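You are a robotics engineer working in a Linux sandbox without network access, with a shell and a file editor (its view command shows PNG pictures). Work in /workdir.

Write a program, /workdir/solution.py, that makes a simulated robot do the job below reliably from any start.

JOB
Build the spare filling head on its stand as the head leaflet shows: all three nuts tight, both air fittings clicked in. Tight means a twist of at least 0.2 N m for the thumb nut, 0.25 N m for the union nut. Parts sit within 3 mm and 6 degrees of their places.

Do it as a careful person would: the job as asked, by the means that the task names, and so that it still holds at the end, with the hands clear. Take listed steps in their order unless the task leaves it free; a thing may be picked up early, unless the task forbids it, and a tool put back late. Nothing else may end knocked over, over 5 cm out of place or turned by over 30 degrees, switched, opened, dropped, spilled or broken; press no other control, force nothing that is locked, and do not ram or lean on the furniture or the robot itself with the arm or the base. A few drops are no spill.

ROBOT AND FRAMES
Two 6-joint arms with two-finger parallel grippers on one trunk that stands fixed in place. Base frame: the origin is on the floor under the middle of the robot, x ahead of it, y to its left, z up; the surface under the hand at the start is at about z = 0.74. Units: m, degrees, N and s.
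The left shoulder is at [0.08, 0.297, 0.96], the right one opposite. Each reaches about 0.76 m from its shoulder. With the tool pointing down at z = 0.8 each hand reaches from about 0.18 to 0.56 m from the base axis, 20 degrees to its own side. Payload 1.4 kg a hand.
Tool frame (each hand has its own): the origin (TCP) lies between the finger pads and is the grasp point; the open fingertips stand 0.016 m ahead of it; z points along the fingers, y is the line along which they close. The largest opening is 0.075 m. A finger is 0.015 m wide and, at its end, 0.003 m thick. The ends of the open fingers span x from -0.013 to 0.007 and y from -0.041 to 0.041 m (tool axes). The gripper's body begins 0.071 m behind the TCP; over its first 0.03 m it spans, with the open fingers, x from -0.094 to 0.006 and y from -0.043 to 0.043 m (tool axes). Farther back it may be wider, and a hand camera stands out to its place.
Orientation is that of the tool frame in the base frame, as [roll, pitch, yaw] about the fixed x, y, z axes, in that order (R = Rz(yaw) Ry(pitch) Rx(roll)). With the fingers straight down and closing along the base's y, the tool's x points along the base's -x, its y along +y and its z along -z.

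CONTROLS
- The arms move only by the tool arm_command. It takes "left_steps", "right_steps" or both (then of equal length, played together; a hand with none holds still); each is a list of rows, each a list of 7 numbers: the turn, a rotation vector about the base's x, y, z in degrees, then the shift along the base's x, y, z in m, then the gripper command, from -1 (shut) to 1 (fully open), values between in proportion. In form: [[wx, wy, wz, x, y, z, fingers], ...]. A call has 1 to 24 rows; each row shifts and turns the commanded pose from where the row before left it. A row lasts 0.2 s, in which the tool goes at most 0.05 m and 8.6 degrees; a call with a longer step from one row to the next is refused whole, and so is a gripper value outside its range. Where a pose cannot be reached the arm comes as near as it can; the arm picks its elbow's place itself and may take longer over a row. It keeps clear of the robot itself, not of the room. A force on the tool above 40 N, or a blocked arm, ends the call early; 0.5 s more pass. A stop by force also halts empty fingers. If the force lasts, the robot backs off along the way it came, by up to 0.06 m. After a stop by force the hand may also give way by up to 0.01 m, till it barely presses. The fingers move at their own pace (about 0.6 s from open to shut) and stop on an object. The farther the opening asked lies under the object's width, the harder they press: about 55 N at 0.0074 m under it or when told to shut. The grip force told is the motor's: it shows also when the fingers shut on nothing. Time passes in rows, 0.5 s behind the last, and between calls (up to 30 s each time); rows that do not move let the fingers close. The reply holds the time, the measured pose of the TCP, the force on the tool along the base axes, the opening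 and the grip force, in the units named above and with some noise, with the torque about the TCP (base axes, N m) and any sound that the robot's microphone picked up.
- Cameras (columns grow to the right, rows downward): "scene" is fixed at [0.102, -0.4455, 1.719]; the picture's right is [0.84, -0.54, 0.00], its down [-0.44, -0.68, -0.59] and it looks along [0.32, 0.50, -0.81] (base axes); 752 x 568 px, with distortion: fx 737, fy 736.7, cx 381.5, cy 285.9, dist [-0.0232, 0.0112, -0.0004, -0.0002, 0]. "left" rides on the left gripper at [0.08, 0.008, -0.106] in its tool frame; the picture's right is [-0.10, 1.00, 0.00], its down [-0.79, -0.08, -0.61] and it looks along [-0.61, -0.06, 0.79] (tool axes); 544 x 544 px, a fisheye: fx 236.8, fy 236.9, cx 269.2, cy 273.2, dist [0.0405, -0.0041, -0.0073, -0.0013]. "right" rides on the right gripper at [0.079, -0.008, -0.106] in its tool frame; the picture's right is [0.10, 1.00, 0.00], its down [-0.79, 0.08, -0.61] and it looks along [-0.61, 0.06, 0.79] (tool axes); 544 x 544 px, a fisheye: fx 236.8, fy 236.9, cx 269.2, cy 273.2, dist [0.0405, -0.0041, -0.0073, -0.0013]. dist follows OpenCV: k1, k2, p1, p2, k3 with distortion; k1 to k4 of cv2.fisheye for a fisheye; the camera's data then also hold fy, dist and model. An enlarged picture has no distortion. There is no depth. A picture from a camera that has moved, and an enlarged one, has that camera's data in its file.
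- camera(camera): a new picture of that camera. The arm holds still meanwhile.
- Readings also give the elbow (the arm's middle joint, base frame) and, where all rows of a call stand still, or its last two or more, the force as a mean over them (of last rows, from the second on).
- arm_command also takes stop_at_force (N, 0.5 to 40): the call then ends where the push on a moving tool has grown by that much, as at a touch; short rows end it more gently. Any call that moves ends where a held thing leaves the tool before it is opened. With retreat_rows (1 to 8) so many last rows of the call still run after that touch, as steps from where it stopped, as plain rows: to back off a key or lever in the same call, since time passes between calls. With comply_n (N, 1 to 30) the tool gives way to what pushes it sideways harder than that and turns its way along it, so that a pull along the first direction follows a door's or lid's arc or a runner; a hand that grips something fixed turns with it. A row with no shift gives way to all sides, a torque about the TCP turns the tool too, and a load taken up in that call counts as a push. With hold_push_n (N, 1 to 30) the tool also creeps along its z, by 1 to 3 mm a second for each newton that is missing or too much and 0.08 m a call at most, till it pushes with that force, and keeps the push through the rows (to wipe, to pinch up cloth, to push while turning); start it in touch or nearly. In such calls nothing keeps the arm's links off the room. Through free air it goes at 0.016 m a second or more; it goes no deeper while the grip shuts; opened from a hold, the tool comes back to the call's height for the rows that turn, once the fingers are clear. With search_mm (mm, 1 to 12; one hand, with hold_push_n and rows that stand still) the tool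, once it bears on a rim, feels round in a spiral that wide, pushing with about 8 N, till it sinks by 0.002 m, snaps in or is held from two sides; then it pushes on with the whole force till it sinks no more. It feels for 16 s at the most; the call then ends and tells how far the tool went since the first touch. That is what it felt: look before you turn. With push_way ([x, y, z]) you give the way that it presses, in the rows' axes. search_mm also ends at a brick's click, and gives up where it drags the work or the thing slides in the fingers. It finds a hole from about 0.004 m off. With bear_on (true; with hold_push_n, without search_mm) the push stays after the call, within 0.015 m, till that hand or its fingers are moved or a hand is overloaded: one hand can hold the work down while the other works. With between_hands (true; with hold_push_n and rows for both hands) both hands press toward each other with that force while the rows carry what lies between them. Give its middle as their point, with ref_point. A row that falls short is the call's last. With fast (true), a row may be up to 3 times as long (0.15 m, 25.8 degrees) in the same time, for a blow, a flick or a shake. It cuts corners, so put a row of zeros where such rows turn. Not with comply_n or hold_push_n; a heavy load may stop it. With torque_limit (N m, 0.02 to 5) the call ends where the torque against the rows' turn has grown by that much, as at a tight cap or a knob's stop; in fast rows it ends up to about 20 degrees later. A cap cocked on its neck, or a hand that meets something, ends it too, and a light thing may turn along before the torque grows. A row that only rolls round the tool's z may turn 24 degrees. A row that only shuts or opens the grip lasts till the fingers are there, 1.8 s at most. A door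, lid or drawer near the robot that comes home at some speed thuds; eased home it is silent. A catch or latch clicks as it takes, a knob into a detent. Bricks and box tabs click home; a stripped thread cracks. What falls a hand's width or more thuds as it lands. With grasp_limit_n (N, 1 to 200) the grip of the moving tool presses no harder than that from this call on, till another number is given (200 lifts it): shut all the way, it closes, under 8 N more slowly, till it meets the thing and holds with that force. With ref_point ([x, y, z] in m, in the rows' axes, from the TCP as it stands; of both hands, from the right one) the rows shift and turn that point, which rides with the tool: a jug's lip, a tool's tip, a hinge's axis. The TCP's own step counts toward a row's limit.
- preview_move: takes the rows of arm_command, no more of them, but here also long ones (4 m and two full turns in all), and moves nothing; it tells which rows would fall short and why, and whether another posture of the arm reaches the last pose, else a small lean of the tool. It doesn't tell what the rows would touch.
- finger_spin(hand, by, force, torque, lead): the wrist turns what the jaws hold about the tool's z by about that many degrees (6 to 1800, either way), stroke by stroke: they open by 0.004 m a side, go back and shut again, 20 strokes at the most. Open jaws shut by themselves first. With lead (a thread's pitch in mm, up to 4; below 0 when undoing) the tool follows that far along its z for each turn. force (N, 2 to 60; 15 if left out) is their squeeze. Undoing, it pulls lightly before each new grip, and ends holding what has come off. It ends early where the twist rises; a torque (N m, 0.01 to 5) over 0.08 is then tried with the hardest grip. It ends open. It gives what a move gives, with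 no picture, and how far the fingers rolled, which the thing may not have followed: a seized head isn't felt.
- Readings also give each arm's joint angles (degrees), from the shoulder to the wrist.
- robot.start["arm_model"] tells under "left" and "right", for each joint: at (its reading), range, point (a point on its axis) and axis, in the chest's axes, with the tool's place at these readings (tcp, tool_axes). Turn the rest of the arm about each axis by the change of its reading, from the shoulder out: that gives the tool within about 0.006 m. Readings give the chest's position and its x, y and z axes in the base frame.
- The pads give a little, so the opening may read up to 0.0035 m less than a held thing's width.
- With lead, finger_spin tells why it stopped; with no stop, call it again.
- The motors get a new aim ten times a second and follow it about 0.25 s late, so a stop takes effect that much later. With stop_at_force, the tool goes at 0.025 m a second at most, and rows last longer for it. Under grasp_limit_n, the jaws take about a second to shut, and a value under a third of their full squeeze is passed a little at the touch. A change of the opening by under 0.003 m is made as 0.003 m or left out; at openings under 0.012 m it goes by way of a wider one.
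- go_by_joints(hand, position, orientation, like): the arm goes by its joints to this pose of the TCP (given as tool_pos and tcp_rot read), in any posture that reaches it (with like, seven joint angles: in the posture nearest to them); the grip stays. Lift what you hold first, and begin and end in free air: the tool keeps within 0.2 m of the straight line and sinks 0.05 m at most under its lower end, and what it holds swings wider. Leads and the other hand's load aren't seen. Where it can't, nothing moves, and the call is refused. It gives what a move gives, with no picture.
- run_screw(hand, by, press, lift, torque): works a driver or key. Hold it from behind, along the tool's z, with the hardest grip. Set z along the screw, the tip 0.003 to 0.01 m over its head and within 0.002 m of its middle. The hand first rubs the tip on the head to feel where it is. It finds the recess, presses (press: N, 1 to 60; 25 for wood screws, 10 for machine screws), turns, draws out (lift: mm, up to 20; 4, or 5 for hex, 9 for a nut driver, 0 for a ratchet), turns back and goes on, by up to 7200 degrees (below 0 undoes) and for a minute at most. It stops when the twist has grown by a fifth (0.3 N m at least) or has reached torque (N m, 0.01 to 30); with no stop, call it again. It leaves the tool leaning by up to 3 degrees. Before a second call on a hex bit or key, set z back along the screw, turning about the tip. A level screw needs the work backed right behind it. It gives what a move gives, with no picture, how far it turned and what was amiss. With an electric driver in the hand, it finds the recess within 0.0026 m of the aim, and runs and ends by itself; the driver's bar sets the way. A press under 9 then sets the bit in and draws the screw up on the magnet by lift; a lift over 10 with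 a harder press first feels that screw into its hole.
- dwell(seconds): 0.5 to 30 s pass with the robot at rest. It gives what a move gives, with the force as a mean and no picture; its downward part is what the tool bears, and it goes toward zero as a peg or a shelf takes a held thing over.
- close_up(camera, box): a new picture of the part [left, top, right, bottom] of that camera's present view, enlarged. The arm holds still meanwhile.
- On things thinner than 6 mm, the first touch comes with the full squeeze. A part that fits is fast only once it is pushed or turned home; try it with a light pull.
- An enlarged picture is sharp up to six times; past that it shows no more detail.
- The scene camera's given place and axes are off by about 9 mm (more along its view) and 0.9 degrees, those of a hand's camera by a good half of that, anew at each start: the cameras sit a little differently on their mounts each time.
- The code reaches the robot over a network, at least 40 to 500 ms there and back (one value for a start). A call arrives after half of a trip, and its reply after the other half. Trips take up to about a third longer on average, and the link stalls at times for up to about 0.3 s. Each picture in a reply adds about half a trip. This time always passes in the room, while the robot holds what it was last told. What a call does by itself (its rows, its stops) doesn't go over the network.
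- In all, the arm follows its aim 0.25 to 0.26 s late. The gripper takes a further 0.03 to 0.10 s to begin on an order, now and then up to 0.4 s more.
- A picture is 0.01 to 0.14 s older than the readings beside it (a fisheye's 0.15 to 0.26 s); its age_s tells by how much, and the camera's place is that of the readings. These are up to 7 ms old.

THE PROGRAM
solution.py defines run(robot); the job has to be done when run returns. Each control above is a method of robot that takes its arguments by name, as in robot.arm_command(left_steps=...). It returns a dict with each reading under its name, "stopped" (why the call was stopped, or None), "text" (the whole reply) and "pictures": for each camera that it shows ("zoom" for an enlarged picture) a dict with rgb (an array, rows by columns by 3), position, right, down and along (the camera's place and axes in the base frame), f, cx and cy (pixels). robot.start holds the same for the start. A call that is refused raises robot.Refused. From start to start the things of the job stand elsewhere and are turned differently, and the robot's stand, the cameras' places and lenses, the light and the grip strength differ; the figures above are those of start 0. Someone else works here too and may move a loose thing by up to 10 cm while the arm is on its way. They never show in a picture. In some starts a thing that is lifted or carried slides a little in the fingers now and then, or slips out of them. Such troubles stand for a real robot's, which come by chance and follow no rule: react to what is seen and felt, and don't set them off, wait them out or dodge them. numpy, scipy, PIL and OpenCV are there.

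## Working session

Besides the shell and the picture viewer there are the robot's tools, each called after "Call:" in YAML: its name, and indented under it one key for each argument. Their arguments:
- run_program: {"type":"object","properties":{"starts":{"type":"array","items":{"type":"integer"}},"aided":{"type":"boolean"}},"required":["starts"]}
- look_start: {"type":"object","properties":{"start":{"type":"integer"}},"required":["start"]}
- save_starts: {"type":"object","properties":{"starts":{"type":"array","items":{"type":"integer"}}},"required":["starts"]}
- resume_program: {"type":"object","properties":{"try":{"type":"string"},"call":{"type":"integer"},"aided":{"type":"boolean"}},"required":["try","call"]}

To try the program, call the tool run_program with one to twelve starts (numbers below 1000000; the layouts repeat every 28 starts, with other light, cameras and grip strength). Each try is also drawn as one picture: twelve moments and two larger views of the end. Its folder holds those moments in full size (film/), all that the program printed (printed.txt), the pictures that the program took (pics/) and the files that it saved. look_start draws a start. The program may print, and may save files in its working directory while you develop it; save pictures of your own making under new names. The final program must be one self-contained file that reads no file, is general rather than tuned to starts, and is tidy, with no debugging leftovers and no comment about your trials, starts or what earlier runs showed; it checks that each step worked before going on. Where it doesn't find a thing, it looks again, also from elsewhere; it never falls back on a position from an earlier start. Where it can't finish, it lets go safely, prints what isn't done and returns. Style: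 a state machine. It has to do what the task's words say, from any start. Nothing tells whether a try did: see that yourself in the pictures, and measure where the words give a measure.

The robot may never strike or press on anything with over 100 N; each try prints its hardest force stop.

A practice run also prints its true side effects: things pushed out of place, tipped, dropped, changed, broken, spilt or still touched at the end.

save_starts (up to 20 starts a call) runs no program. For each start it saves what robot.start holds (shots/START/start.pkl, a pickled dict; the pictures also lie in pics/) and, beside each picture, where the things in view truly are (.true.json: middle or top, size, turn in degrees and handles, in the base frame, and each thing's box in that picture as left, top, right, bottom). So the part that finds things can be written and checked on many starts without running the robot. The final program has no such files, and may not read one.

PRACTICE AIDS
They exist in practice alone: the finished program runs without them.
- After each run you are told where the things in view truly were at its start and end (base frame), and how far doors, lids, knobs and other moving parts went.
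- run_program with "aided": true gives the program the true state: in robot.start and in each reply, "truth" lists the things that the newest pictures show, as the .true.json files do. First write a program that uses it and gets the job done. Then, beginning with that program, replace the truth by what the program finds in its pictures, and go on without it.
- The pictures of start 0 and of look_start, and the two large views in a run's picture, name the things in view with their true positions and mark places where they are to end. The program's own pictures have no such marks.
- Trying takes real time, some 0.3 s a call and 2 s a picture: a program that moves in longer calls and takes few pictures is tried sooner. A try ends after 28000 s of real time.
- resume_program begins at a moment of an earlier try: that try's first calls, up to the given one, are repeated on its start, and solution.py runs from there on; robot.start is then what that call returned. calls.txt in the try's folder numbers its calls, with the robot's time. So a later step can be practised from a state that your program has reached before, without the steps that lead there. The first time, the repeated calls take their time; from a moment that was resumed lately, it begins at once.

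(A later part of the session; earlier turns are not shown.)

```bash
cd /workdir; cat src/k_job.py
```

```text
# --------------------------------------------------------------------------
# The state machine
# --------------------------------------------------------------------------

State = enum.Enum("State", "ORIENT SURVEY CHOOSE SEEK REACH GRASP CARRY SET_DOWN INSERT LEVEL SCREW CLICK "
                           "RELEASE CHECK RECOVER FINISH END")


class Job:
    """Each state is a method of the same name that returns the next state."""
    MOST_TROUBLES = 40
    LOOKOUTS = np.array([(-300, 90, 0), (-300, -170, 0), (-40, -170, 0), (-40, 70, 0),
                         (200, 70, 0), (200, -170, 0), (420, -170, 0), (420, 90, 0)]) * MM

    def __init__(self, robot):
        self.robot, self.world = robot, World()
        ahead = hinge(2, -90 * DEG, (0.52, 0.12, 0.74))
        self.calibration = Calibration({hand: Chain(robot.start, hand) for hand in HANDS}, inv(ahead))
        self.arms = {hand: Arm(robot, hand, self.calibration) for hand in HANDS}
        self.arms["left"].mate, self.arms["right"].mate = self.arms["right"], self.arms["left"]
        self.eyes = Eyes(robot, self.arms, self.calibration, self.world)
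        self.planner = Planner(self.arms, self.calibration, self.world)
        self.finder = Finder(self.world)
        self.move, self.troubles, self.oriented, self.doubted, self.bound = None, 0, False, set(), {}

    def run(self, state=State.ORIENT):
        while state is not State.END:
            try:
                state = getattr(self, state.name.lower())()
            except (Trouble, self.robot.Refused) as trouble:
                print(f"{state.name}: {trouble}")
                self.troubles += 1
                state = State.END if state is State.FINISH else State.RECOVER
            if self.troubles >= self.MOST_TROUBLES and state is not State.END:
                state = State.FINISH

    @property
    def arm(self):
        return self.move.arm

    @property
    def part(self):
        return self.move.part

    # ---- getting about

    def facing(self, arm, target, out, height, tilt, aside=0.0, twist=0.0):
        """The posture with the tool so far out from the shoulder toward a target."""
        turn = bearing(target - arm.foot)
        return arm.solve(pose(arm.foot + heading(turn + aside) * out + EZ * height, leaning(turn + twist, tilt)))

    def apart(self, arm, q, mate_q):
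        mate = arm.mate
        return clearance(*arm_balls(arm.frames(q[None]), OPEN), arm_bodies(mate.frames(mate_q), mate.opening), 0.1)[0]

    def travel(self, arm, q, pace=1.0, onward=()):
        """Goes to a posture; the other arm makes room for it and for the postures that are to follow."""
        mate, self.bound[arm] = arm.mate, arm.frames(q)[-1]
        crowded = min(self.apart(arm, at, mate.q) for at in (q, *onward)) < 25 * MM
        way = None if crowded and not (mate.parked or mate.part) else self.planner.route(arm, q)
        for who in (mate, arm):
            retreat = None if way or who.parked or who.part else self.planner.route(who, who.park)
            if retreat:
                who.glide(retreat)
                way = self.planner.route(arm, q)
        if way is None:
            raise Trouble(f"no free way for the {arm.hand} arm")
        arm.glide(way, pace)

    def spread(self, arm, opening):
        """Sets the opening for the next move, after rising to where the fingers have room for it."""
        openings, bodies = np.linspace(arm.opening, opening, 4), self.world.bodies()
        for way in self.planner.ladder(arm, arm.q):
            if min(self.planner.slack(arm, way[-1][None], width, bodies, 10 * MM)[0] for width in openings) > 4 * MM:
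                if way[1:]:
                    arm.glide(way[1:], 0.4)
                break
        arm.grip = opening

    def shift(self, arm, vector, pace=0.4):
        arm.glide(arm.line(shifted(arm.T, vector)), pace, free=False)

    def post_watcher(self):
        """Brings the idle hand to where its camera sees the part's place from the side."""
        arm, part, mate = self.arm, self.part, self.arm.mate
        lift = EZ * (part.kind.gates[0] - part.kind.drop + 4 * MM)
        working, last = arm.solve([shifted(self.move.place, lift), self.move.place])
        ghost = Body(part.shape, shifted(self.move.place, lift) @ arm.hold)
        bodies = self.world.bodies(part)

        def merit(q):
            if mate.room(q) < 4 * DEG or min(self.apart(mate, q, at) for at in (arm.q, working, last)) < 35 * MM:
                return 0
            if self.planner.slack(mate, q[None], mate.opening, bodies, 30 * MM)[0] < 20 * MM:
                return 0
            view = self.eyes.view(mate.hand, postures={arm.hand: working, mate.hand: q})
            shown = self.eyes.visible(view, apply(ghost.T, part.kind.points), bodies).mean()
            sideways = abs(unit(ghost.middle - view.eye) @ self.move.place[:3, 1])
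            return shown * (0.3 + sideways) / (0.2 + norm(ghost.middle - view.eye))

        posts = [self.facing(mate, ghost.middle, out, height, 50 * DEG, aside * DEG) for out in (0.27, 0.33, 0.4)
                 for height in (0.18, 0.24, 0.3) for aside in (-18, 0, 18)]
        best = max(posts, key=merit)
        if merit(best) > 1.25 * merit(mate.q):
            self.spread(mate, OPEN)
            self.travel(mate, best)

    # ---- looking

    def look(self, part):
        """Enlarged, registered views of a part at the stand from the cameras that can see it."""
        points = apply(part.T, part.kind.points)
        low, high = points.min(0) - 18 * MM, points.max(0) + [18 * MM, 18 * MM, 0]
        region = np.array(box(*zip(low - EZ * 20 * MM, high)))
        views = []
        for camera in (*HANDS, "scene"):
            if self.eyes.visible(self.eyes.view(camera), points, self.world.bodies(part)).mean() > 0.1:
                view = self.eyes.zoom(camera, region)
                if self.eyes.register([view], part):
                    views.append(view)
        return views

    def measure(self, part, shift, turn):
        """Corrects the pose of a part at the stand, expected within a shift and a turn."""
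        if not part.adopt(part.sight(self.look(part), self.world.bodies(), np.diag([shift] * 3 + [turn] * 3))):
            raise Trouble(f"the {part.kind.name} is not seen where it should be")
        if self.arm.part is part:
            self.arm.carry(part)

    def eye_on(self, arm, part, spread):
        """Corrects the pose of a part by one hand's own picture, sinking it only a little; tells if it may be there."""
        shape, points = part.shape, apply(part.T, part.kind.points)
        if self.eyes.visible(self.eyes.view(arm.hand), points, self.world.bodies(part)).mean() < 0.4:
            return True
        view = self.eyes.zoom(arm.hand, part.middle + unit(shape.corners - shape.middle) * (shape.radius + 20 * MM))
        lowest, found = part.middle[2] - 3 * MM, part.adopt(part.sight([view], self.world.bodies(), spread))
        ray = unit(part.middle - view.eye)
        part.T = shifted(part.T, ray * max(0, lowest - part.middle[2]) / min(ray[2], -0.5))
        return found

    def clear_scene(self):
        """Folds the arms out of the scene camera's view."""
        for arm in self.arms.values():
            if not arm.parked:
                self.travel(arm, arm.park)

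    def sight_from_above(self):
        """Views of the whole table from the scene camera, or None."""
        self.clear_scene()
        cells = self.world.grid(30 * MM).reshape(-1, 3) + EZ * 20 * MM
        views = [self.eyes.take("scene")] + self.eyes.tiles("scene", cells, 2.5, 7)
        if self.eyes.register(views):
            self.eyes.scene = views[0].T
            return views
        return None

    def sight_of(self, target, stretch):
        """Views of the table round a target from the nearer hand, or None."""
        arm = min(self.arms.values(), key=lambda arm: norm(arm.foot - target))
        share = np.interp(norm(arm.foot - target), [0.2, 0.6], [0, 1])
        for out, height in itertools.product((stretch, stretch / 2, 0), (0.25, 0.29, 0.33)):
            q = self.facing(arm, target, 0.22 + share * (0.19 + out), height, share * (32 + 100 * out) * DEG)
            if arm.room(q) > 3 * DEG and self.planner.slack(arm, q[None], OPEN, self.world.bodies(), 0.1)[0] > 15 * MM:
                self.travel(arm, q)
                cells = self.world.grid(25 * MM).reshape(-1, 3) + EZ * 20 * MM
                near = cells[np.linalg.norm(cells - target, axis=1) < 0.26]
                views = [self.eyes.take(arm.hand)] + self.eyes.tiles(arm.hand, near, 3.2, 4)
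                return views if self.eyes.register(views) else None
        return None

    # ---- states

    def orient(self):
        """Finds the bench, and learns each arm's errors from pictures of the stand."""
        for arm in self.arms.values():
            arm.retake()
            arm.grip = 30 * MM
            arm.glide([arm.FOLDED, arm.park])
        self.eyes.find_bench()
        for hand, arm in self.arms.items():
            far = min(norm(arm.foot) - 0.03, 0.52)
            arm.glide([arm.FOLDED, self.facing(arm, np.zeros(3), np.clip(far - 0.1, 0.3, 0.42), 0.23, 20 * DEG)])
            self.eyes.find_mount(hand)
            self.eyes.register([self.eyes.take(hand)])
            stations = (0.33, 0.18, 0, 55), (far, 0.17, 40, 0), (0.33, 0.18, 10, -55), (0.33, 0.22, 55, 0)
            for out, height, tilt, twist in stations:
                self.travel(arm, self.facing(arm, np.zeros(3), out, height, tilt * DEG, twist=twist * DEG))
                self.eyes.register([self.eyes.take(hand), self.eyes.zoom(hand, STAND.corners)])
            arm.grip = OPEN
            self.travel(arm, arm.park)
        self.oriented = True
        return State.SURVEY

    def survey(self):
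        """Finds all loose parts anew; if one is missing, it looks again from other places."""
        self.finder.charts, self.finder.former = [], [(part.kind, part.T) for part in self.world.loose()]
        for scatter in (0, 70 * MM):
            for target in (None, *self.LOOKOUTS + scatter * RANDOM.uniform(-1, 1, self.LOOKOUTS.shape) * [1, 1, 0]):
                views = self.sight_from_above() if target is None else self.sight_of(target, 2 * scatter)
                if views:
                    self.finder.chart(views)
            for part in () if scatter else self.world.loose():
                part.T = None
            for chart in self.finder.charts:
                chart.add(self.world.loose())
            self.finder.search()
            if all(part.T is not None for part in self.world.parts):
                break
        self.finder.charts, due = [], self.world.due()
        return State.SEEK if due.T is not None and due.entered else State.CHOOSE

    def choose(self):
        """Picks the next move: for the part whose turn it is, or for one that is in its way."""
        self.move, part = None, self.world.due()
        if part is None:
            return State.FINISH
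        if part.T is None:
            return State.SEEK
        if part.seated:
            self.move = self.planner.sweep(part)
            return State.SCREW
        if part.cocked:
            self.move = self.planner.straddle(part)
        for loose in self.world.loose() if part.kind is not BUFFERS else ():
            if self.move is None and loose is not part and not loose.handled and self.planner.in_the_way(loose):
                self.move = self.planner.dare(self.planner.stage, loose)
        self.move = self.move or self.planner.dare(self.planner.advance, part)
        if self.move is None:
            part.handled += 1
            self.finder.refuted.append((part.kind, part.T))
            raise Trouble(f"no way to take the {part.kind.name}")
        return State.REACH

    def seek(self):
        """Turns both hand cameras to the seat of a part that seems to be in it, or is nowhere else to be found."""
        part = self.world.due()
        for arm in self.arms.values():
            out, height = RANDOM.uniform((0.27, 0.2), (0.33, 0.3))
            self.spread(arm, OPEN)
            self.travel(arm, self.facing(arm, part.seat[:3, 3], out, height, 40 * DEG))
        if part.T is None:
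            print(f"SEEK: the {part.kind.name} is not on the bench")
            self.troubles += 3
            part.T, part.missed = part.seat, part.missed + 1
        self.move = Move(0, part, arm, 0, OPEN, None, None, part.seat, True)
        return State.CHECK

    def holding(self):
        """Tells by the fingers' opening if the part is between them."""
        arm, width = self.arm, self.move.width
        return max(width - 5.5 * MM, 0.8 * MM) < arm.opening < width + 3 * MM

    def grasp_pose(self):
        """The tool's pose on the part; at a lying part the fingertips stay just off what it lies on."""
        T = self.part.T @ self.move.grip
        sunk = self.part.floor(self.part.T) - apply(T, both_fingers(self.move.width)[:, :3])[:, 2].min()
        return shifted(T, EZ * max(0, sunk + 0.3 * MM) * (self.part.T[2, 2] < 0.9))

    def reach(self):
        """Brings the open hand over the part, and makes sure that the loose parts lie as they did."""
        arm, part, move, T = self.arm, self.part, self.move, self.grasp_pose()
        move.hover = self.planner.headroom(arm, T, move.opening, self.world.bodies(part))
        self.spread(arm, move.opening)
        self.travel(arm, arm.solve(shifted(T, EZ * move.hover)), onward=[arm.solve(T)])
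        views = [self.eyes.take(arm.hand), self.eyes.take("scene")]
        self.eyes.register(views[:1])
        for moved in set(self.finder.gone(views)) - self.doubted:
            self.doubted.add(moved)
            raise Trouble(f"the {moved.kind.name} has been moved")
        if not self.eye_on(arm, part, np.diag([3 * MM, 3 * MM, 1.5 * MM, 0.4 * DEG, 0.4 * DEG, 1.5 * DEG])):
            self.finder.refuted.append((part.kind, part.T))
            raise Trouble(f"the {part.kind.name} is not where it seemed to be")
        return State.GRASP

    def approach(self, lift, **tolerances):
        """Brings the open fingers to their place on the part, or so far over it."""
        T = shifted(self.grasp_pose(), EZ * lift)
        self.arm.settle(T, PAD, **tolerances)
        if norm(gap(T, self.arm.T)[0]) > 13 * MM:
            raise Trouble(f"the fingers do not get to the {self.part.kind.name}")

    def grasp(self):
        """Takes the part and lifts it; one that is stuck in its seat is every other time only pushed on."""
        arm, part, move = self.arm, self.part, self.move
        for lift in np.arange(move.hover - 4 * MM, 6 * MM, -12 * MM) if move.tight or move.hover > HOVER else ():
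            self.approach(lift, along=3 * MM)
        arm.glide(arm.line(shifted(self.grasp_pose(), EZ * 1.5 * MM)), 0.25)
        self.approach(0, across=1.5 * MM)
        self.eye_on(arm, part, np.diag([1.5 * MM] * 3 + [0.3 * DEG] * 3))
        self.approach(0, across=1.2 * MM)
        arm.fingers(0, part.kind.squeeze)
        arm.relax()
        part.handled += 1
        self.troubles += part.handled > 5
        askew = abs(move.grip[2, 1]) > (0.2 if arm.opening > move.width + 3 * MM else 0.8)
        if askew:
            move.width = max(arm.opening, 10 * MM)
        if not self.holding():
            raise Trouble(f"the fingers are {arm.opening / MM:.0f} mm apart on the {part.kind.name}")
        move.origin, self.doubted, arm.heard = part.T, set(), ""
        arm.carry(part)
        if askew:
            self.planner.aside(move)
        else:
            pinched = apply(move.grip, PAD)
            arm.hold = turned(arm.hold, swing(arm.hold[:3, 2], arm.hold[:3, 2] * [1, 0, 1]), apply(arm.hold, pinched))
            arm.hold[1, 3] -= apply(arm.hold, pinched)[1]
        if move.levels:
            return State.LEVEL
        if move.final and part.entered and not part.kind.hoop and part.handled % 2 == 0:
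            return State.INSERT
        move.lifted = True
        self.shift(arm, EZ * move.hover, 0.25)
        if not self.holding():
            raise Trouble(f"the {part.kind.name} did not come along")
        return State.CARRY

    def carry(self):
        """Takes the part to just over its goal."""
        arm, part, move = self.arm, self.part, self.move
        lift = self.planner.entry(part) if move.final else HOVER
        goal = part.kind.nearest(shifted(move.goal, EZ * lift), move.place @ arm.hold)
        if part.over_seat and part.height < self.planner.entry(part):
            self.shift(arm, EZ * (self.planner.entry(part) - part.height), 0.25)
        self.travel(arm, arm.solve(goal @ inv(arm.hold)), 0.8, [arm.solve(move.place)])
        return State.INSERT if move.final else State.SET_DOWN

    def tool_for(self, goal, lift=0.0):
        """The tool's pose that has the held part at a goal, or over it."""
        return self.part.kind.nearest(shifted(goal, EZ * lift), self.part.T) @ inv(self.arm.hold)

    def set_down(self):
        """Stands the part on the table, to be taken anew later."""
        arm, part = self.arm, self.part
        self.eye_on(arm, part, np.diag([2 * MM] * 3 + [2 * DEG] * 3))
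        arm.carry(part)
        arm.press(arm.line(self.tool_for(self.move.goal, -1.5 * MM)), PAD, 1.5, pace=0.2)
        return State.RELEASE

    def align(self, gate, guided=False):
        """Brings the part just over a gate, so that a dip of the shoulder lands it in the middle."""
        arm, part = self.arm, self.part
        nose, over, across = EZ * part.kind.nose, 5 * MM, 1.5 * MM if guided else 0.45 * MM
        for attempt in range(6):
            point = apply(arm.hold, nose)
            way = EZ if guided else arm.jacobian(arm.q, point)[:3, 1]
            way = unit(way * np.sign(way[2]))
            goal = shifted(self.tool_for(part.seat, gate), way * over)
            miss = apply(goal, point) - apply(arm.T, point)
            if attempt and norm(np.cross(miss, way)) < across + 0.1 * MM * (attempt + 1) and abs(miss @ way) < 4 * MM:
                return
            if norm(miss) > 8 * MM or miss[2] > over - MM:
                arm.glide(arm.line(shifted(goal, EZ * 2 * MM)), 0.25, free=miss[2] < 0)
            arm.settle(goal, point, way, across, 2.5 * MM, part.kind.turn, tries=10, sink=over - 0.5 * MM)
            self.measure(part, 1.3 * MM, 1 * DEG)

    def dip(self, depth, pushes):
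        """Lowers the part by the shoulder alone, pushing harder while it hangs; tells if it got down."""
        arm, part = self.arm, self.part
        point = apply(arm.hold, EZ * part.kind.nose)
        goal = arm.q + np.eye(6)[1] * (depth - part.height) / arm.jacobian(arm.q, point)[2, 1]
        for force, shake in pushes:
            if part.height > depth + 2.2 * MM:
                arm.press([goal], point, force, shake, 2, pace=0.15)
        return part.height <= depth + 2.2 * MM

    def insert(self):
        """Steers the part through each of its gates by sight, and presses it down onto its seat or its thread."""
        arm, part, kind = self.arm, self.part, self.part.kind
        self.post_watcher()
        self.measure(part, 3.2 * MM, 2 * DEG)
        if kind.click and self.move.lifted and norm(apply(arm.hold @ self.move.grip, PAD) - PAD) > 6.2 * MM:
            raise Trouble(f"the {kind.name} has slid in the fingers")
        for gate in kind.gates[self.move.lifted | (kind.gates < part.height + 3 * MM)]:
            depth = max(gate - (3.7 if kind.click else 6.5) * MM, kind.drop)
            for _ in range(5):
                self.align(gate, guided=gate < kind.gates[0])
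                if self.dip(depth, ((1, 0), (3, 0.6 * DEG), (5, 1.6 * DEG))):
                    break
                self.shift(arm, EZ * (gate + 5 * MM - part.height))
            else:
                raise Trouble(f"the {kind.name} does not go in")
        if kind.coil:
            self.align(2.5 * MM)
            self.dip(MM, [(0.5, 0)])
        for force, shake in () if kind.coil else ((2, 0), (5, 0.6 * DEG), (8, 1.6 * DEG)):
            if part.height > kind.drop + kind.thread + MM:
                way = arm.line(self.tool_for(part.seat, kind.drop + kind.thread))
                arm.press(way, apply(arm.hold, EZ * kind.nose), force, shake, 2)
        arm.relax()
        if not part.entered:
            raise Trouble(f"the {kind.name} has missed its seat")
        return State.CLICK if kind.click else State.RELEASE

    def level(self):
        """Turns a cocked ring level, with its low side drawn against its host, and slides it down."""
        arm, part, ring = self.arm, self.part, self.part.kind.hoop
        with contextlib.suppress(Trouble):
            self.measure(part, 2 * MM, 3 * DEG)
        uphill = -heading(bearing(part.T[:3, 2])) * MM
        for shift, force in ((uphill + EZ * (ring.gates[0] - 4 * MM), 1), (EZ * ring.drop, 3)):
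            arm.press(arm.line(self.tool_for(shifted(part.seat, shift))), arm.hold[:3, 3], force, 0.6 * DEG)
        return State.RELEASE

    def screw(self):
        """Runs a nut down with a grip that slips at a safe torque; once the nut resists, it grips harder."""
        arm, part, kind, move, tools = self.arm, self.part, self.part.kind, self.move, self.move.grip
        self.spread(arm, move.opening)
        point, left, torque, proofs = inv(tools[0])[:3, 3], part.height, 0, 0
        postures = arm.solve(shifted(part.seat, EZ * left) @ tools)
        self.travel(arm, arm.solve(shifted(part.seat @ tools[0], EZ * (left + HOVER))), onward=postures)
        arm.glide(arm.line(shifted(part.seat @ tools[0], EZ * left)), 0.25)
        idle = [arm.stroke(postures, point, 0)]
        while proofs < 2:
            if left < -2 * kind.pitch:
                raise Trouble(f"the {kind.name} does not come tight")
            proving, part.T = torque > 0.13 and left < 1.5 * MM, shifted(part.seat, EZ * max(left, 0))
            postures = arm.solve(part.T @ tools[-6 * proving:])
            arm.glide(list(postures[-2::-1]))
            arm.fingers(0, (0.85 + 0.6 * proving) / move.width + 3)
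            if not self.holding():
                raise Trouble(f"the fingers miss the {kind.name}")
            reading = arm.stroke(postures, point, 4)
            torque = reading - np.median(idle)
            idle += [reading - 0.04] * int(left > 2 * MM)
            proofs = proofs + 1 if proving and torque > kind.torque + 0.03 else 0
            left -= kind.pitch * (len(postures) - 1) / 36
            arm.relax()
            arm.fingers(move.opening)
        part.firm = True
        self.shift(arm, EZ * HOVER, 0.25)
        return State.CHECK

    def snapped(self):
        return self.part.kind.click and ("snap" in self.arm.heard or "click" in self.arm.heard)

    def click(self):
        """Presses a fitting harder and harder till it is heard to snap in."""
        arm, part = self.arm, self.part
        for force in (12, 19, 26, 32):
            with contextlib.suppress(Stop):
                arm.press([arm.solve(shifted(arm.T, -EZ * max(part.height, MM)))], arm.hold[:3, 3], force, 0.5 * DEG)
            arm.relax()
            if self.snapped():
                return State.RELEASE
            self.measure(part, 1.5 * MM, 2 * DEG)
            if part.height > 4 * MM:
                break
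        raise Trouble(f"the {part.kind.name} does not click in")

    def release(self):
        """Lets go; fingers that have no room to open take the part a little higher first."""
        arm, part, move = self.arm, self.part, self.move
        opening = min(move.width + 11 * MM, OPEN)
        part.firm |= self.snapped()
        arm.relax()
        arm.carry(None)
        arm.fingers(opening)
        for _ in range(3):
            if arm.opening < move.width + 3 * MM:
                arm.fingers(0, part.kind.squeeze)
                self.shift(arm, EZ * 4 * MM)
                arm.fingers(opening)
        self.shift(arm, EZ * HOVER, 0.25)
        if move.final:
            return State.CHECK
        part.T = shifted(part.kind.nearest(move.goal, part.T), gap(move.goal, part.T)[0] * [1, 1, 0])
        return State.CHOOSE

    def check(self):
        """Looks for the part in its seat and on the way into it; one that sits badly is taken up again."""
        part, kind, fits = self.part, self.part.kind, []
        home = part.T = kind.nearest(shifted(part.seat, EZ * np.clip(part.height, 0, kind.thread)), part.T)
        if not (kind.click and part.firm):
            views, spread = self.look(part), np.diag([1.5 * MM, 1.5 * MM, 2.5 * MM] + [2 * DEG] * 3)
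            for T in (home, *[kind.nearest(snag, home) for snag in part.snags]):
                if not fits or fits[0].credit < 0.6 or fits[0].T[2, 2] < math.cos(6 * DEG):
                    part.T = T
                    fits.append(part.sight(views, self.world.bodies(), spread))
            if not part.adopt(max(fits, key=lambda fit: fit.credit + 0.04 * (fit is fits[0]))):
                part.T, part.seated = None, False
                raise Trouble(f"the {kind.name} is not seen in its place")
        shift, turn = gap(kind.nearest(part.seat, part.T), part.T)
        centred = not kind.coil or norm(shift[:2]) < (1.5 + 0.3 * part.handled) * MM
        level = -2.6 * MM < shift[2] < kind.thread + 2.6 * MM and norm(turn) < 6 * DEG
        part.firm &= shift[2] < 2.6 * MM or not kind.thread
        part.seated = centred and level and (part.firm or not kind.click)
        part.done = part.seated and part.firm
        if part.done:
            self.planner.failures.clear()
        elif not part.seated:
            print(f"CHECK: the {kind.name} is {norm(shift) / MM:.1f} mm and {norm(turn) / DEG:.0f} degrees off")
            self.troubles += 1
        return State.CHOOSE

    def recover(self):
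        """With the part still in hand, tries again if the grip is hard, or puts it back; else surveys the bench."""
        if self.move is None:
            return State.SURVEY if self.oriented else State.ORIENT
        arm, part, move = self.arm, self.part, self.move
        move.setbacks += 1
        self.planner.failures.append((arm, self.bound[arm]))
        if arm.part and self.holding() and move.setbacks < 4 and not self.snapped():
            if move.setbacks > 1 or part.kind.squeeze < FULL_SQUEEZE:
                move.goal, move.place, move.final = move.origin, move.origin @ inv(arm.hold), False
            return State.CARRY
        if arm.part and move.final and part.over_seat and move.setbacks < 6:
            return State.RELEASE
        if arm.part:
            arm.carry(None)
            part.T = None
        if arm.grip < move.width:
            arm.fingers(move.opening)
        self.move = None
        self.travel(arm, arm.park, 0.5)
        return State.SEEK if part is self.world.due() and part.T is not None and part.entered else State.SURVEY

    def finish(self):
        """Tells how far the job has got, and takes the hands away."""
        undone = [part.kind.name for part in self.world.parts if not part.done]
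        print("Not done: " + ", ".join(undone) if undone else "The filling head is built.")
        for arm in self.arms.values():
            arm.carry(None)
            arm.fingers(max(arm.grip, arm.opening + 10 * MM))
            way = self.planner.route(arm, arm.park)
            if way:
                arm.glide(way)
        return State.END


def run(robot):
    Job(robot).run()
```

```bash
cd /workdir; cat src/f_arm.py src/g_parts.py
```

```text
# --------------------------------------------------------------------------
# Moving an arm whose joints are soft and stick
# --------------------------------------------------------------------------

class Trouble(Exception):
    """A step did not go as planned."""


class Stop(Trouble):
    """The robot ended a move early."""


class Arm:
    """Drives one arm by its joints. All poses are in world axes."""
    STIFFNESS = np.array([80, 80, 80, 10, 10, 10])
    BIAS = np.array([[0, -0.15, -0.23, 0.17, 0, 0], [0, 0, 0.28, -0.27, 0.4, 0]]) * DEG
    DRAG = np.array([[0.63, 1.22, 1.18, 1.41, 1.18, 1.0], [0, 2.7, 0.3, 0.39, 0, 0]]) * DEG
    YIELD = np.array([0.35, 0.65, 0.5, 0.4, 0.4, 0.42])
    SCATTER = np.array([0.1, 0.2, 0.2, 0.05, 0.05, 0.06]) * DEG
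    STRIDE = np.array([5, 5, 6, 8, 8, 8]) * DEG
    FOLDED = np.array([0, -40, 35, 75, 0, 0]) * DEG
    JOINTS = np.arange(6)

    def __init__(self, robot, hand, calibration):
        self.robot, self.hand, self.calibration = robot, hand, calibration
        self.chain = calibration.chains[hand]
        self.mate, self.part, self.hold, self.heard = None, None, np.eye(4), ""
        self.park = self.FOLDED + np.eye(6)[0] * math.copysign(88 * DEG, self.chain.foot[1])
        self.read(robot.start)
        self.aim, self.commanded, self.grip = self.q, self.chain.tool(self.q), OPEN
        self.drag, self.kick = np.zeros((2, 6)), np.full((2, 6), 1.33)

    def read(self, reply):
        self.reply, self.q = reply, self.chain.read(reply, self.hand)
        self.opening = reply[self.hand + "_opening"]
        self.heard += reply.get("heard") or ""
        if self.part is not None:
            self.part.T = self.T @ self.hold

    def carry(self, part):
        """From now on this part (or nothing) rides with the tool."""
        self.part = part
        if part is not None:
            self.hold = inv(self.T) @ part.T

    def frames(self, q=None):
        return self.calibration.frames(self.hand, self.q if q is None else q)

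    @property
    def T(self):
        return self.frames()[-1]

    @property
    def foot(self):
        return apply(self.calibration.base, self.chain.foot) * [1, 1, 0]

    @property
    def parked(self):
        return abs(self.q - self.park).max() < 5 * DEG

    @property
    def outreach(self):
        """How much farther out than read the wrist stands, since it is bent more than read."""
        return 0.2 * self.calibration.offsets[self.hand][3]

    def room(self, q):
        """The angle left to the joints' ends and to a straight elbow, both as read and truly."""
        bend = q[..., 2:3] - Chain.STRAIGHT
        straighter = bend - np.sqrt(np.maximum(bend ** 2 - 4 * self.outreach / Chain.UPPER, 0))
        true = q + self.calibration.offsets[self.hand] + straighter * [0, 0.5, -1, 0.5, 0, 0]
        return np.minimum(self.chain.room(q), self.chain.room(true))

    def off_trunk(self, postures, opening, enough):
        """How far the arm keeps from the robot's trunk, both as read and truly."""
        trunk = Body(TRUNK, pose(EX * max(0, -self.outreach)))
        return clearance(*arm_balls(self.chain.frames(postures), opening), [trunk], enough)

    def solve(self, T):
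        return self.calibration.solve(self.hand, T)

    def jacobian(self, q, point):
        """Twist of the tool about one of its points, for each joint."""
        return carry(self.frames(q)[-1][:3, :3] @ point) @ self.calibration.jacobian(self.hand, q)

    def strain(self, q, force, point):
        """How far the aim must lead the joints for a point of the tool to exert this force."""
        return self.jacobian(q, point)[:3].T @ force / self.STIFFNESS

    def slack(self, q):
        """The aim at which the joints rest in the middle of their friction."""
        aim = q + self.BIAS[0] + self.BIAS[1] * Calibration.levers(q)
        if self.part is None:
            return aim
        return aim + self.strain(q, EZ * self.part.kind.weight, apply(self.hold, self.part.shape.middle))

    def rows(self, aims):
        """The rows that lead through these aims, each with the aim and the commanded pose that it ends on."""
        lowest = np.maximum(self.chain.low, [-9, -9, Chain.STRAIGHT + 10 * DEG, -9, -9, -9])
        ahead = [np.clip(aim, lowest, self.chain.high) for aim in aims[::-1]]
        here, T, rows = self.aim, self.commanded, []
        while ahead:
            shift, turn = gap(T, self.chain.tool(ahead[-1]))
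            if norm(shift) > 49 * MM or norm(turn) > 8.5 * DEG:
                ahead.append((here + ahead[-1]) / 2)
            else:
                shift, turn = shift.round(4), (turn / DEG).round(2)
                here, T = ahead.pop(), pose(T[:3, 3] + shift, rot(turn * DEG) @ T[:3, :3])
                rows.append(([*map(float, (*turn, *shift)), float(2 * self.grip / OPEN - 1)], here, T))
        return rows

    def send(self, aims, **options):
        rows = self.rows(aims)
        for batch in np.array_split(np.arange(len(rows)), math.ceil(len(rows) / 24)):
            reply = self.robot.arm_command(**{self.hand + "_steps": [rows[index][0] for index in batch]}, **options)
            self.read(reply)
            self.mate.read(reply)
            self.aim, self.commanded = rows[batch[-1]][1:]
            if reply["stopped"] or any("out of reach" in key for key in reply):
                self.retake()
                self.mate.retake()
                raise Stop(f"the {self.hand} arm {reply['stopped'] or 'fell short'}")

    def retake(self):
        """Aims the arm at where it is, so that its aim is known."""
        keys = ("_tool_pos", "_tcp_rot", "_joint angles")
        position, orientation, angles = (self.reply[self.hand + key] for key in keys)
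        self.aim = self.q
        self.commanded = pose(position, Rotation.from_euler("xyz", orientation, degrees=True).as_matrix())
        self.read(self.robot.go_by_joints(hand=self.hand, position=position, orientation=orientation, like=angles))

    def fingers(self, opening, force=FULL_SQUEEZE):
        self.grip = float(np.clip(opening, 0, OPEN))
        self.send([self.aim], grasp_limit_n=force)

    def lead(self, q, step):
        """How far the aim must run ahead of the joints for them to slide along a step."""
        drag = self.DRAG[0] + self.DRAG[1] * Calibration.levers(q) + self.drag[(step > 0) * 1, self.JOINTS]
        return np.clip(step / (0.1 * DEG), -1, 1) * drag

    def track(self, postures, pace):
        """Aims that draw the joints through these postures, slowly at first and at the end."""
        postures = np.array([self.q, *postures])
        steps = np.diff(postures, axis=0)
        lengths = []
        for q, step in zip(postures, steps):
            shift, turn = np.split(self.chain.jacobian(q + step / 2) @ step, 2)
            lengths.append(max(*abs(step) / self.STRIDE, norm(shift) / (38 * MM), norm(turn) / (7 * DEG), 1e-6))
        marks = np.cumsum([0, *lengths]) / pace
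        speeds = np.array([0.1, 0.5] + [1] * max(0, math.ceil(marks[-1] - 1.45)) + [0.6, 0.2, 0.05])
        aims = []
        for mark in np.cumsum(speeds) * marks[-1] / speeds.sum():
            leg = min(np.searchsorted(marks, mark), len(steps)) - 1
            q = postures[leg] + steps[leg] * (mark - marks[leg]) * pace / lengths[leg]
            aims.append(self.slack(q) + self.lead(q, steps[leg]))
        return aims

    def glide(self, postures, pace=1.0, free=True):
        """Moves through these postures; in free air it learns the friction from where it ends."""
        last = postures[-1] - [self.q, *postures][-2]
        self.send(self.track(postures, pace) + [self.slack(postures[-1])])
        if free:
            short = np.clip((postures[-1] - self.q) * np.sign(last), -0.6 * DEG, 0.6 * DEG)
            self.drag[(last > 0) * 1, self.JOINTS] += 0.15 * short * (abs(last) > DEG)

    def line(self, goal):
        """Postures along the straight way to a pose."""
        T = self.T
        shift, turn = gap(T, goal)
        count = math.ceil(max(norm(shift) / (25 * MM), norm(turn) / (10 * DEG), 0.1))
        return list(self.solve(np.array([between(T, goal, (k + 1) / count) for k in range(count)])))

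    def nudge(self, step):
        """Shifts the joints by a small step, with a brief tug that just overcomes their friction."""
        before, side, way = self.q, ((step > 0) * 1, self.JOINTS), np.sign(step)
        tug = self.kick[side] * self.lead(before, way) + step / self.YIELD
        with contextlib.suppress(Stop):
            self.send([self.slack(before) + tug, self.slack(before + step)])
        moved = (self.q - before) * way
        short = np.clip((abs(step) - moved) / self.YIELD / self.DRAG[0], -0.4, 0.4)
        stuck = moved < np.minimum(0.04 * DEG, abs(step) / 2)
        self.kick[side] = np.clip(self.kick[side] + abs(way) * (0.25 * short + 0.06 * stuck), 0.9, 1.8)

    def settle(self, goal, point, way=EZ, across=MM, along=1.5 * MM, turn=1.5 * DEG, tries=8, sink=np.inf):
        """Nudges the arm till a point of the tool is where the goal has it, or has sunk too far under that."""
        def weights(across):
            W = np.eye(6) / turn
            W[:3, :3] = np.eye(3) / across + np.outer(way, way) * (1 / along - 1 / across)
            return W

        def best_step(W, joints):
            options = []
            for count in range(1, len(joints) + 1):
                for some in map(list, itertools.combinations(joints, count)):
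                    A, step = W @ J[:, some], np.zeros(6)
                    step[some] = np.linalg.lstsq(A, W @ miss, rcond=None)[0]
                    left = norm(W @ (miss - J @ step))
                    options.append((left ** 2 + norm(A * self.SCATTER[some]) ** 2 / 2, left, step))
            return min(options, key=lambda option: option[0])[1:]

        for attempt in range(tries + 1):
            T, J = self.T, self.jacobian(self.q, point)
            miss = np.concatenate([apply(goal, point) - apply(T, point), gap(T, goal)[1]])
            if norm(weights(across) @ miss) < 1:
                return True
            if attempt == tries or miss[2] > sink:
                return False
            left, step = best_step(weights(across), (3, 4, 5))
            if left > 0.75 and attempt < tries - 3:
                step = best_step(weights(max(across, 2.5 * MM)), range(6))[1]
            if abs(step).max() > 1.2 * DEG:
                self.glide([self.q + step], pace=0.3, free=False)
            else:
                self.nudge(step)

    def relax(self):
        self.send([self.slack(self.q)])

    def press(self, postures, point, force, shake=0.0, rounds=1, pace=0.3):
        """Moves through these postures and ends bearing down on a point, shaking the wrist if asked."""
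        q = postures[-1]
        aims, push = self.track(postures, pace), self.strain(q, -EZ * force, point)
        firm = aims[-1] + push
        aims += [aims[-1] + push * share for share in np.linspace(0, 1, 2 + int(force / 5))[1:]]
        if shake:
            firm[3:] = (self.slack(q) + push)[3:]
            sway = abs(self.lead(q, np.ones(6))) + shake
            for k in range(1, 6 * rounds + 1):
                aims.append(firm + sway * min(1, k / 4) * [0, 0, 0, math.cos(k), math.sin(k), math.cos(1.6 * k)])
        self.send(aims + [firm])

    def stroke(self, postures, point, force):
        """Turns a nut through these postures, bearing down on it; gives the torque read at the end."""
        self.send([aim + self.strain(aim, -EZ * force, point) for aim in self.track(postures[1:], 1)])
        return self.reply[self.hand + "_moment"][2]


# --------------------------------------------------------------------------
# The job: what goes where, in the leaflet's order
# --------------------------------------------------------------------------

class Kind:
    """A kind of part. Lengths are given in mm, angles in degrees, weight and squeeze in N.

    seat:    the height of its foot once it is fitted
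    pinches: where the fingertips go: a point, the turn of the hand, the width and a cost
    gates:   heights over the seat at which it enters a close fit
    rests:   the tilts at which it can lie
    folds:   how many turns about its axis look alike (0: all)
    drop:    how far over the seat the fingers have to let go
    nose:    the height on the part that has to meet the first gate
    thread:  a nut's length of thread and its pitch; torque: what counts as tight
    click:   whether it snaps in
    hoop:    for a ring that is carried by its wall, the same ring taken by its outside
    coil:    a spring's wire
    """
    TILTS = np.array([*range(-130, 141, 10), 35, 45, 55, 160]) * DEG

    def __init__(self, name, shape, weight, seat, pinches, gates, rests, folds=0, squeeze=FULL_SQUEEZE, drop=0,
                 nose=0, thread=(0, 0), torque=0, click=False, hoop=None, coil=None):
        self.name, self.shape, self.weight, self.folds, self.squeeze = name, shape, weight, folds, squeeze
        self.seat, self.gates, self.drop, self.click = seat * MM, np.array(gates) * MM, drop * MM, click
        (self.thread, self.pitch), self.torque, self.hoop = np.array(thread) * MM, torque, hoop
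        self.nose, self.coil = nose * MM, coil
        self.turn = min(1.5 * DEG, 0.6 * MM / shape.radius * (1 if folds else 2))
        self.pinches = [(np.array(point) * MM, turn * DEG, width * MM, cost) for point, turn, width, cost in pinches]
        self.turns = hinge(2, np.linspace(0, 2 * math.pi, folds or 24, endpoint=False))
        self.points = shape.creases(max(4 * MM, shape.radius / 6))[:, :3]
        self.rests = [self.resting(rot(EY * tilt * DEG) @ rot(EZ * roll * DEG)) for tilt in rests
                      for roll in ((0, 90) if folds and tilt % 180 else (0,))]

    def resting(self, rotation):
        """The pose with this rotation on the table, its middle over the origin."""
        middle = rotation @ self.shape.middle
        return pose((-middle[0], -middle[1], -(self.points @ rotation[2]).min()), rotation)

    def grips(self):
        """Poses of the tool in the part's axes, with the width held and a cost."""
        found = []
        for (point, turn, width, cost), tilt in itertools.product(self.pinches, self.TILTS):
            rise = (6 * abs(math.sin(tilt)) + 4.5 * max(math.cos(tilt), 0)) * MM
            T = pose(point + EZ * rise, leaning(turn, tilt)) @ pose(-PAD + EZ * 2 * MM * (width > 35 * MM and tilt > 1))
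            fingers = both_fingers(width + 6 * MM)
            if self.hoop or self.shape.distance(apply(T, np.vstack([fingers, HAND_BALLS])[:, :3])).min() > 1.5 * MM:
                found.append((T, width, cost))
        return [np.array(column) for column in zip(*found)]

    def apart(self, poses, T):
        """How far the part's ends lie from where they are at pose T, for each of some poses."""
        ends = self.shape.corners[[0, -1]] * (1 if self.folds else EZ)
        return np.linalg.norm(apply_each(poses, ends) - apply(T, ends), axis=2).max(1)

    def nearest(self, goal, T):
        """Of the poses that look like the goal, the one nearest to T."""
        if not self.folds:
            return pose(goal[:3, 3], rot(swing(T[:3, 2], goal[:3, 2])) @ T[:3, :3])
        return max(goal @ self.turns, key=lambda option: option[:3, 0] @ T[:3, 0])


def around(height, width, turns=(0,), at=(0, 0), cost=0):
    return [((*at, height), turn, width, cost) for turn in turns]


def fitting_pinches(width):
    return around(16, width) + around(10, width + 1.4, cost=2) + around(23.5, width, cost=2)


DISH_PINCHES = [pinch for aside in (0, -1, 1)
                for turns, at in (((90, 270), (39.1, 13 * aside)), ((0, 180), (26 * aside, 26.1)))
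                for pinch in around(8 + 3 * abs(aside), 1.8, turns, at, 3 * abs(aside))] + around(6, 54, cost=5)
PLATE_PINCHES = around(1, 31, (90, 270), (-4, 0)) + around(1, 60, (0, 180), (-4, 0))
BODY_PINCHES = around(66, 49, range(0, 180, 15)) + around(30, 49, (0, 90), cost=2)
GRIPPER_PINCHES = [pinch for height, cost in ((67, 0), (42, 2)) for width, turn in ((31.8, 90), (27.8, 0))
                   for pinch in around(height, width, [turn], cost=cost)]
BUFFERS = Kind("buffer", BUFFER, 0.05, 78, around(2.5, 22), [36], [0, 90], squeeze=11)
THUMB_NUTS = Kind("thumb nut", THUMB_NUT, 0.55, 100, around(8.5, 26), [14], [0, 54, 90, 180],
                  thread=(7, 1.25), torque=0.2)
HOOP = Kind("valve gasket", GASKET, 0.03, 124, around(-3, 48.8), [12], [0], drop=4.5)

# Each step: the kind of part, its place along the stand, and the part that guides it.
STEPS = [
    (BUFFERS, -POST_X, None),
    (BUFFERS, POST_X, None),
    (Kind("drip dish", DISH, 0.2, 8, DISH_PINCHES, [5], [0, 90, 180], folds=2), VALVE_X, None),
    (Kind("carrier plate", PLATE, 3.2, 90, PLATE_PINCHES, [24], [0], folds=1), 0, None),
    (THUMB_NUTS, -POST_X, None),
    (THUMB_NUTS, POST_X, None),
    (Kind("valve body", VALVE_BODY, 3.5, 45.3, BODY_PINCHES, [54.5, 6.7], [0, 90, 180], folds=2), VALVE_X, PLATE),
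    (Kind("nozzle liner", LINER, 1.1, 33, around(92, 41) + around(55, 41, cost=2), [74.5], [0, 58, 70, 82, 90, 180],
          drop=2, nose=16), VALVE_X, VALVE_BODY),
    (Kind("valve stem", STEM, 1.0, 54.5, around(86, 10) + around(14, 17.4, cost=2), [25], [0, 83],
          nose=30), VALVE_X, LINER),
    (Kind("valve gasket", GASKET, 0.03, 124, around(1.3, 3.4, (0, 180), (0, 22.7)), [12], [0],
          drop=10.7, hoop=HOOP), VALVE_X, LINER),
    (Kind("valve spring", SPRING, 0.05, 114.1, around(19, 25) + around(22, 25, cost=1.5), [22], [0, 90],
          drop=4, coil=SPRING_WIRE), VALVE_X, LINER),
    (Kind("air cylinder", CYLINDER, 1.5, 129, around(33, 40), [7], [0, 97, 180]), VALVE_X, LINER),
    (Kind("union nut", UNION_NUT, 2.0, 113.6, around(18, 58.5), [33.4], [0, 90, 180],
          nose=30, thread=(4.5, 1.5), torque=0.25), VALVE_X, CYLINDER),
    (Kind("photo eye", PHOTO_EYE, 0.2, 80, around(30, 14.7), [20], [0, 93]), EYE_X, PLATE),
    (Kind("cap gripper", CAP_GRIPPER, 1.4, 41.7, GRIPPER_PINCHES, [58.3, 36.3], [0, 85, 180],
          folds=2), WINDOW_X, PLATE),
    (Kind("black air fitting", BLACK_FITTING, 0.05, 112.8, fitting_pinches(12.6), [9], [91, 0, 180],
          click=True), WINDOW_X, CAP_GRIPPER),
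    (Kind("blue air fitting", BLUE_FITTING, 0.05, 168.3, fitting_pinches(14.6), [9], [91, 0, 180],
          click=True), VALVE_X, CYLINDER),
]


class Part(Body):
    """A part of the job, to be fitted into its host. Its pose T is None while its place is unknown."""

    def __init__(self, kind, x, host):
        super().__init__(kind.shape, None)
        self.kind, self.host, self.drawn = kind, host, pose((x * MM, 0, kind.seat))
        self.seated, self.firm, self.done = False, not (kind.thread or kind.click), False
        self.handled = self.missed = 0

    @property
    def seat(self):
        """Its place as drawn, shifted by the play that its host has taken up."""
        if self.host is None or not self.host.seated:
            return self.drawn
        mouth = np.append(self.drawn[:2, 3], self.host.kind.seat + self.host.shape.high[2])
        play = apply(self.host.T @ inv(self.host.kind.nearest(self.host.drawn, self.host.T)), mouth) - mouth
        return shifted(self.drawn, np.clip(play, -1.5 * MM, 1.5 * MM) * [1, 1, 0])

    @property
    def entered(self):
        """Tells if it is in its seat, or on its way into it."""
        shift, turn = gap(self.kind.nearest(self.seat, self.T), self.T)
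        inside = norm(shift[:2]) < 7 * MM and -8 * MM < shift[2] < self.kind.gates[0] + 3 * MM
        return self.cocked or (inside and norm(turn) < 20 * DEG)

    @property
    def height(self):
        """How far it is over its seat."""
        return self.T[2, 3] - self.seat[2, 3]

    @property
    def over_seat(self):
        return norm(gap(self.seat, self.T)[0][:2]) < 17 * MM and self.height > -15 * MM

    @property
    def cocked(self):
        """Tells if it is a ring that hangs askew on its host."""
        return self.kind.hoop and self.over_seat and self.height < 15 * MM

    @property
    def snags(self):
        """Poses in which it may hang on the way into its seat."""
        if self.kind.hoop:
            return [pose(self.seat[:3, 3] + (EZ * 7 + 1.5 * downhill) * MM, rot(np.cross(EZ, downhill) * 18 * DEG))
                    for downhill in map(heading, np.arange(0, 360, 45) * DEG)]
        return [shifted(self.seat, EZ * gate) for gate in self.kind.gates]

    def sight(self, views, bodies, spread):
        """The best match of the part near its supposed pose; a coil is tried in several turns."""
        coil, others = self.kind.coil, [body for body in bodies if body is not self]
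        guesses = [Body(coil, self.T @ turn) for turn in self.kind.turns[::3]] if coil else [self]
        if coil:
            spread = np.vstack([spread, twists(turns=[self.T[:3, 2] * 12 * DEG])])
        fits = [Sighting(views, guess, others).fit(spread, 2 if coil else 5) for guess in guesses]
        return max(fits, key=lambda seen: seen.credit)

    def adopt(self, seen):
        """Takes the pose of a sighting if that is sure, and tells if it is."""
        if seen.credit > 0.39:
            self.T = self.kind.nearest(seen.T, self.T)
        return seen.credit > 0.39

    def floor(self, T):
        return apply(T, self.kind.points)[:, 2].min()


class World:
    """All that is known to be on and around the bench."""
    AREA = np.array([[-428, -270], [550, 320]]) * MM

    def __init__(self):
        self.table, self.stand = Body(TABLE, pose()), Body(STAND, pose())
        self.posts = [Body(POST, pose(EX * x * MM)) for x in (-POST_X, POST_X)]
        self.holder, self.rest = Body(HOLDER, pose((-0.26, -0.05, 0))), Body(REST, pose((0.29, -0.16, 0)))
        self.bench = [self.stand, *self.posts, self.holder, self.rest, self.table]
        self.surroundings, self.leaflet = Body(SURROUNDINGS, pose()), Body(LEAFLET, pose(EY * 0.1))
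        self.parts = []
        for kind, x, host in STEPS:
            self.parts.append(Part(kind, x, next((part for part in self.parts if part.shape is host), None)))

    def due(self):
        """The part whose turn it is, or None."""
        return next((part for part in self.parts if not part.done), None)

    def fixed(self, but=None):
        return self.bench + [part for part in self.parts if part.seated and part is not but]

    def loose(self):
        return [part for part in self.parts if part.T is not None and not part.seated]

    def bodies(self, *but):
        return [*self.bench, self.leaflet] + [part for part in self.parts if part.T is not None and part not in but]

    def before(self, part):
        """The bench as it will be when it is this part's turn, without the loose parts."""
        return [*self.bench, self.leaflet] + [Body(p.shape, p.drawn) for p in self.parts[:self.parts.index(part)]]

    def grid(self, step):
        xs, ys = (np.arange(low + step / 2, high, step) for low, high in self.AREA.T)
        return np.stack([*np.meshgrid(xs, ys), np.zeros((len(ys), len(xs)))], -1)
```

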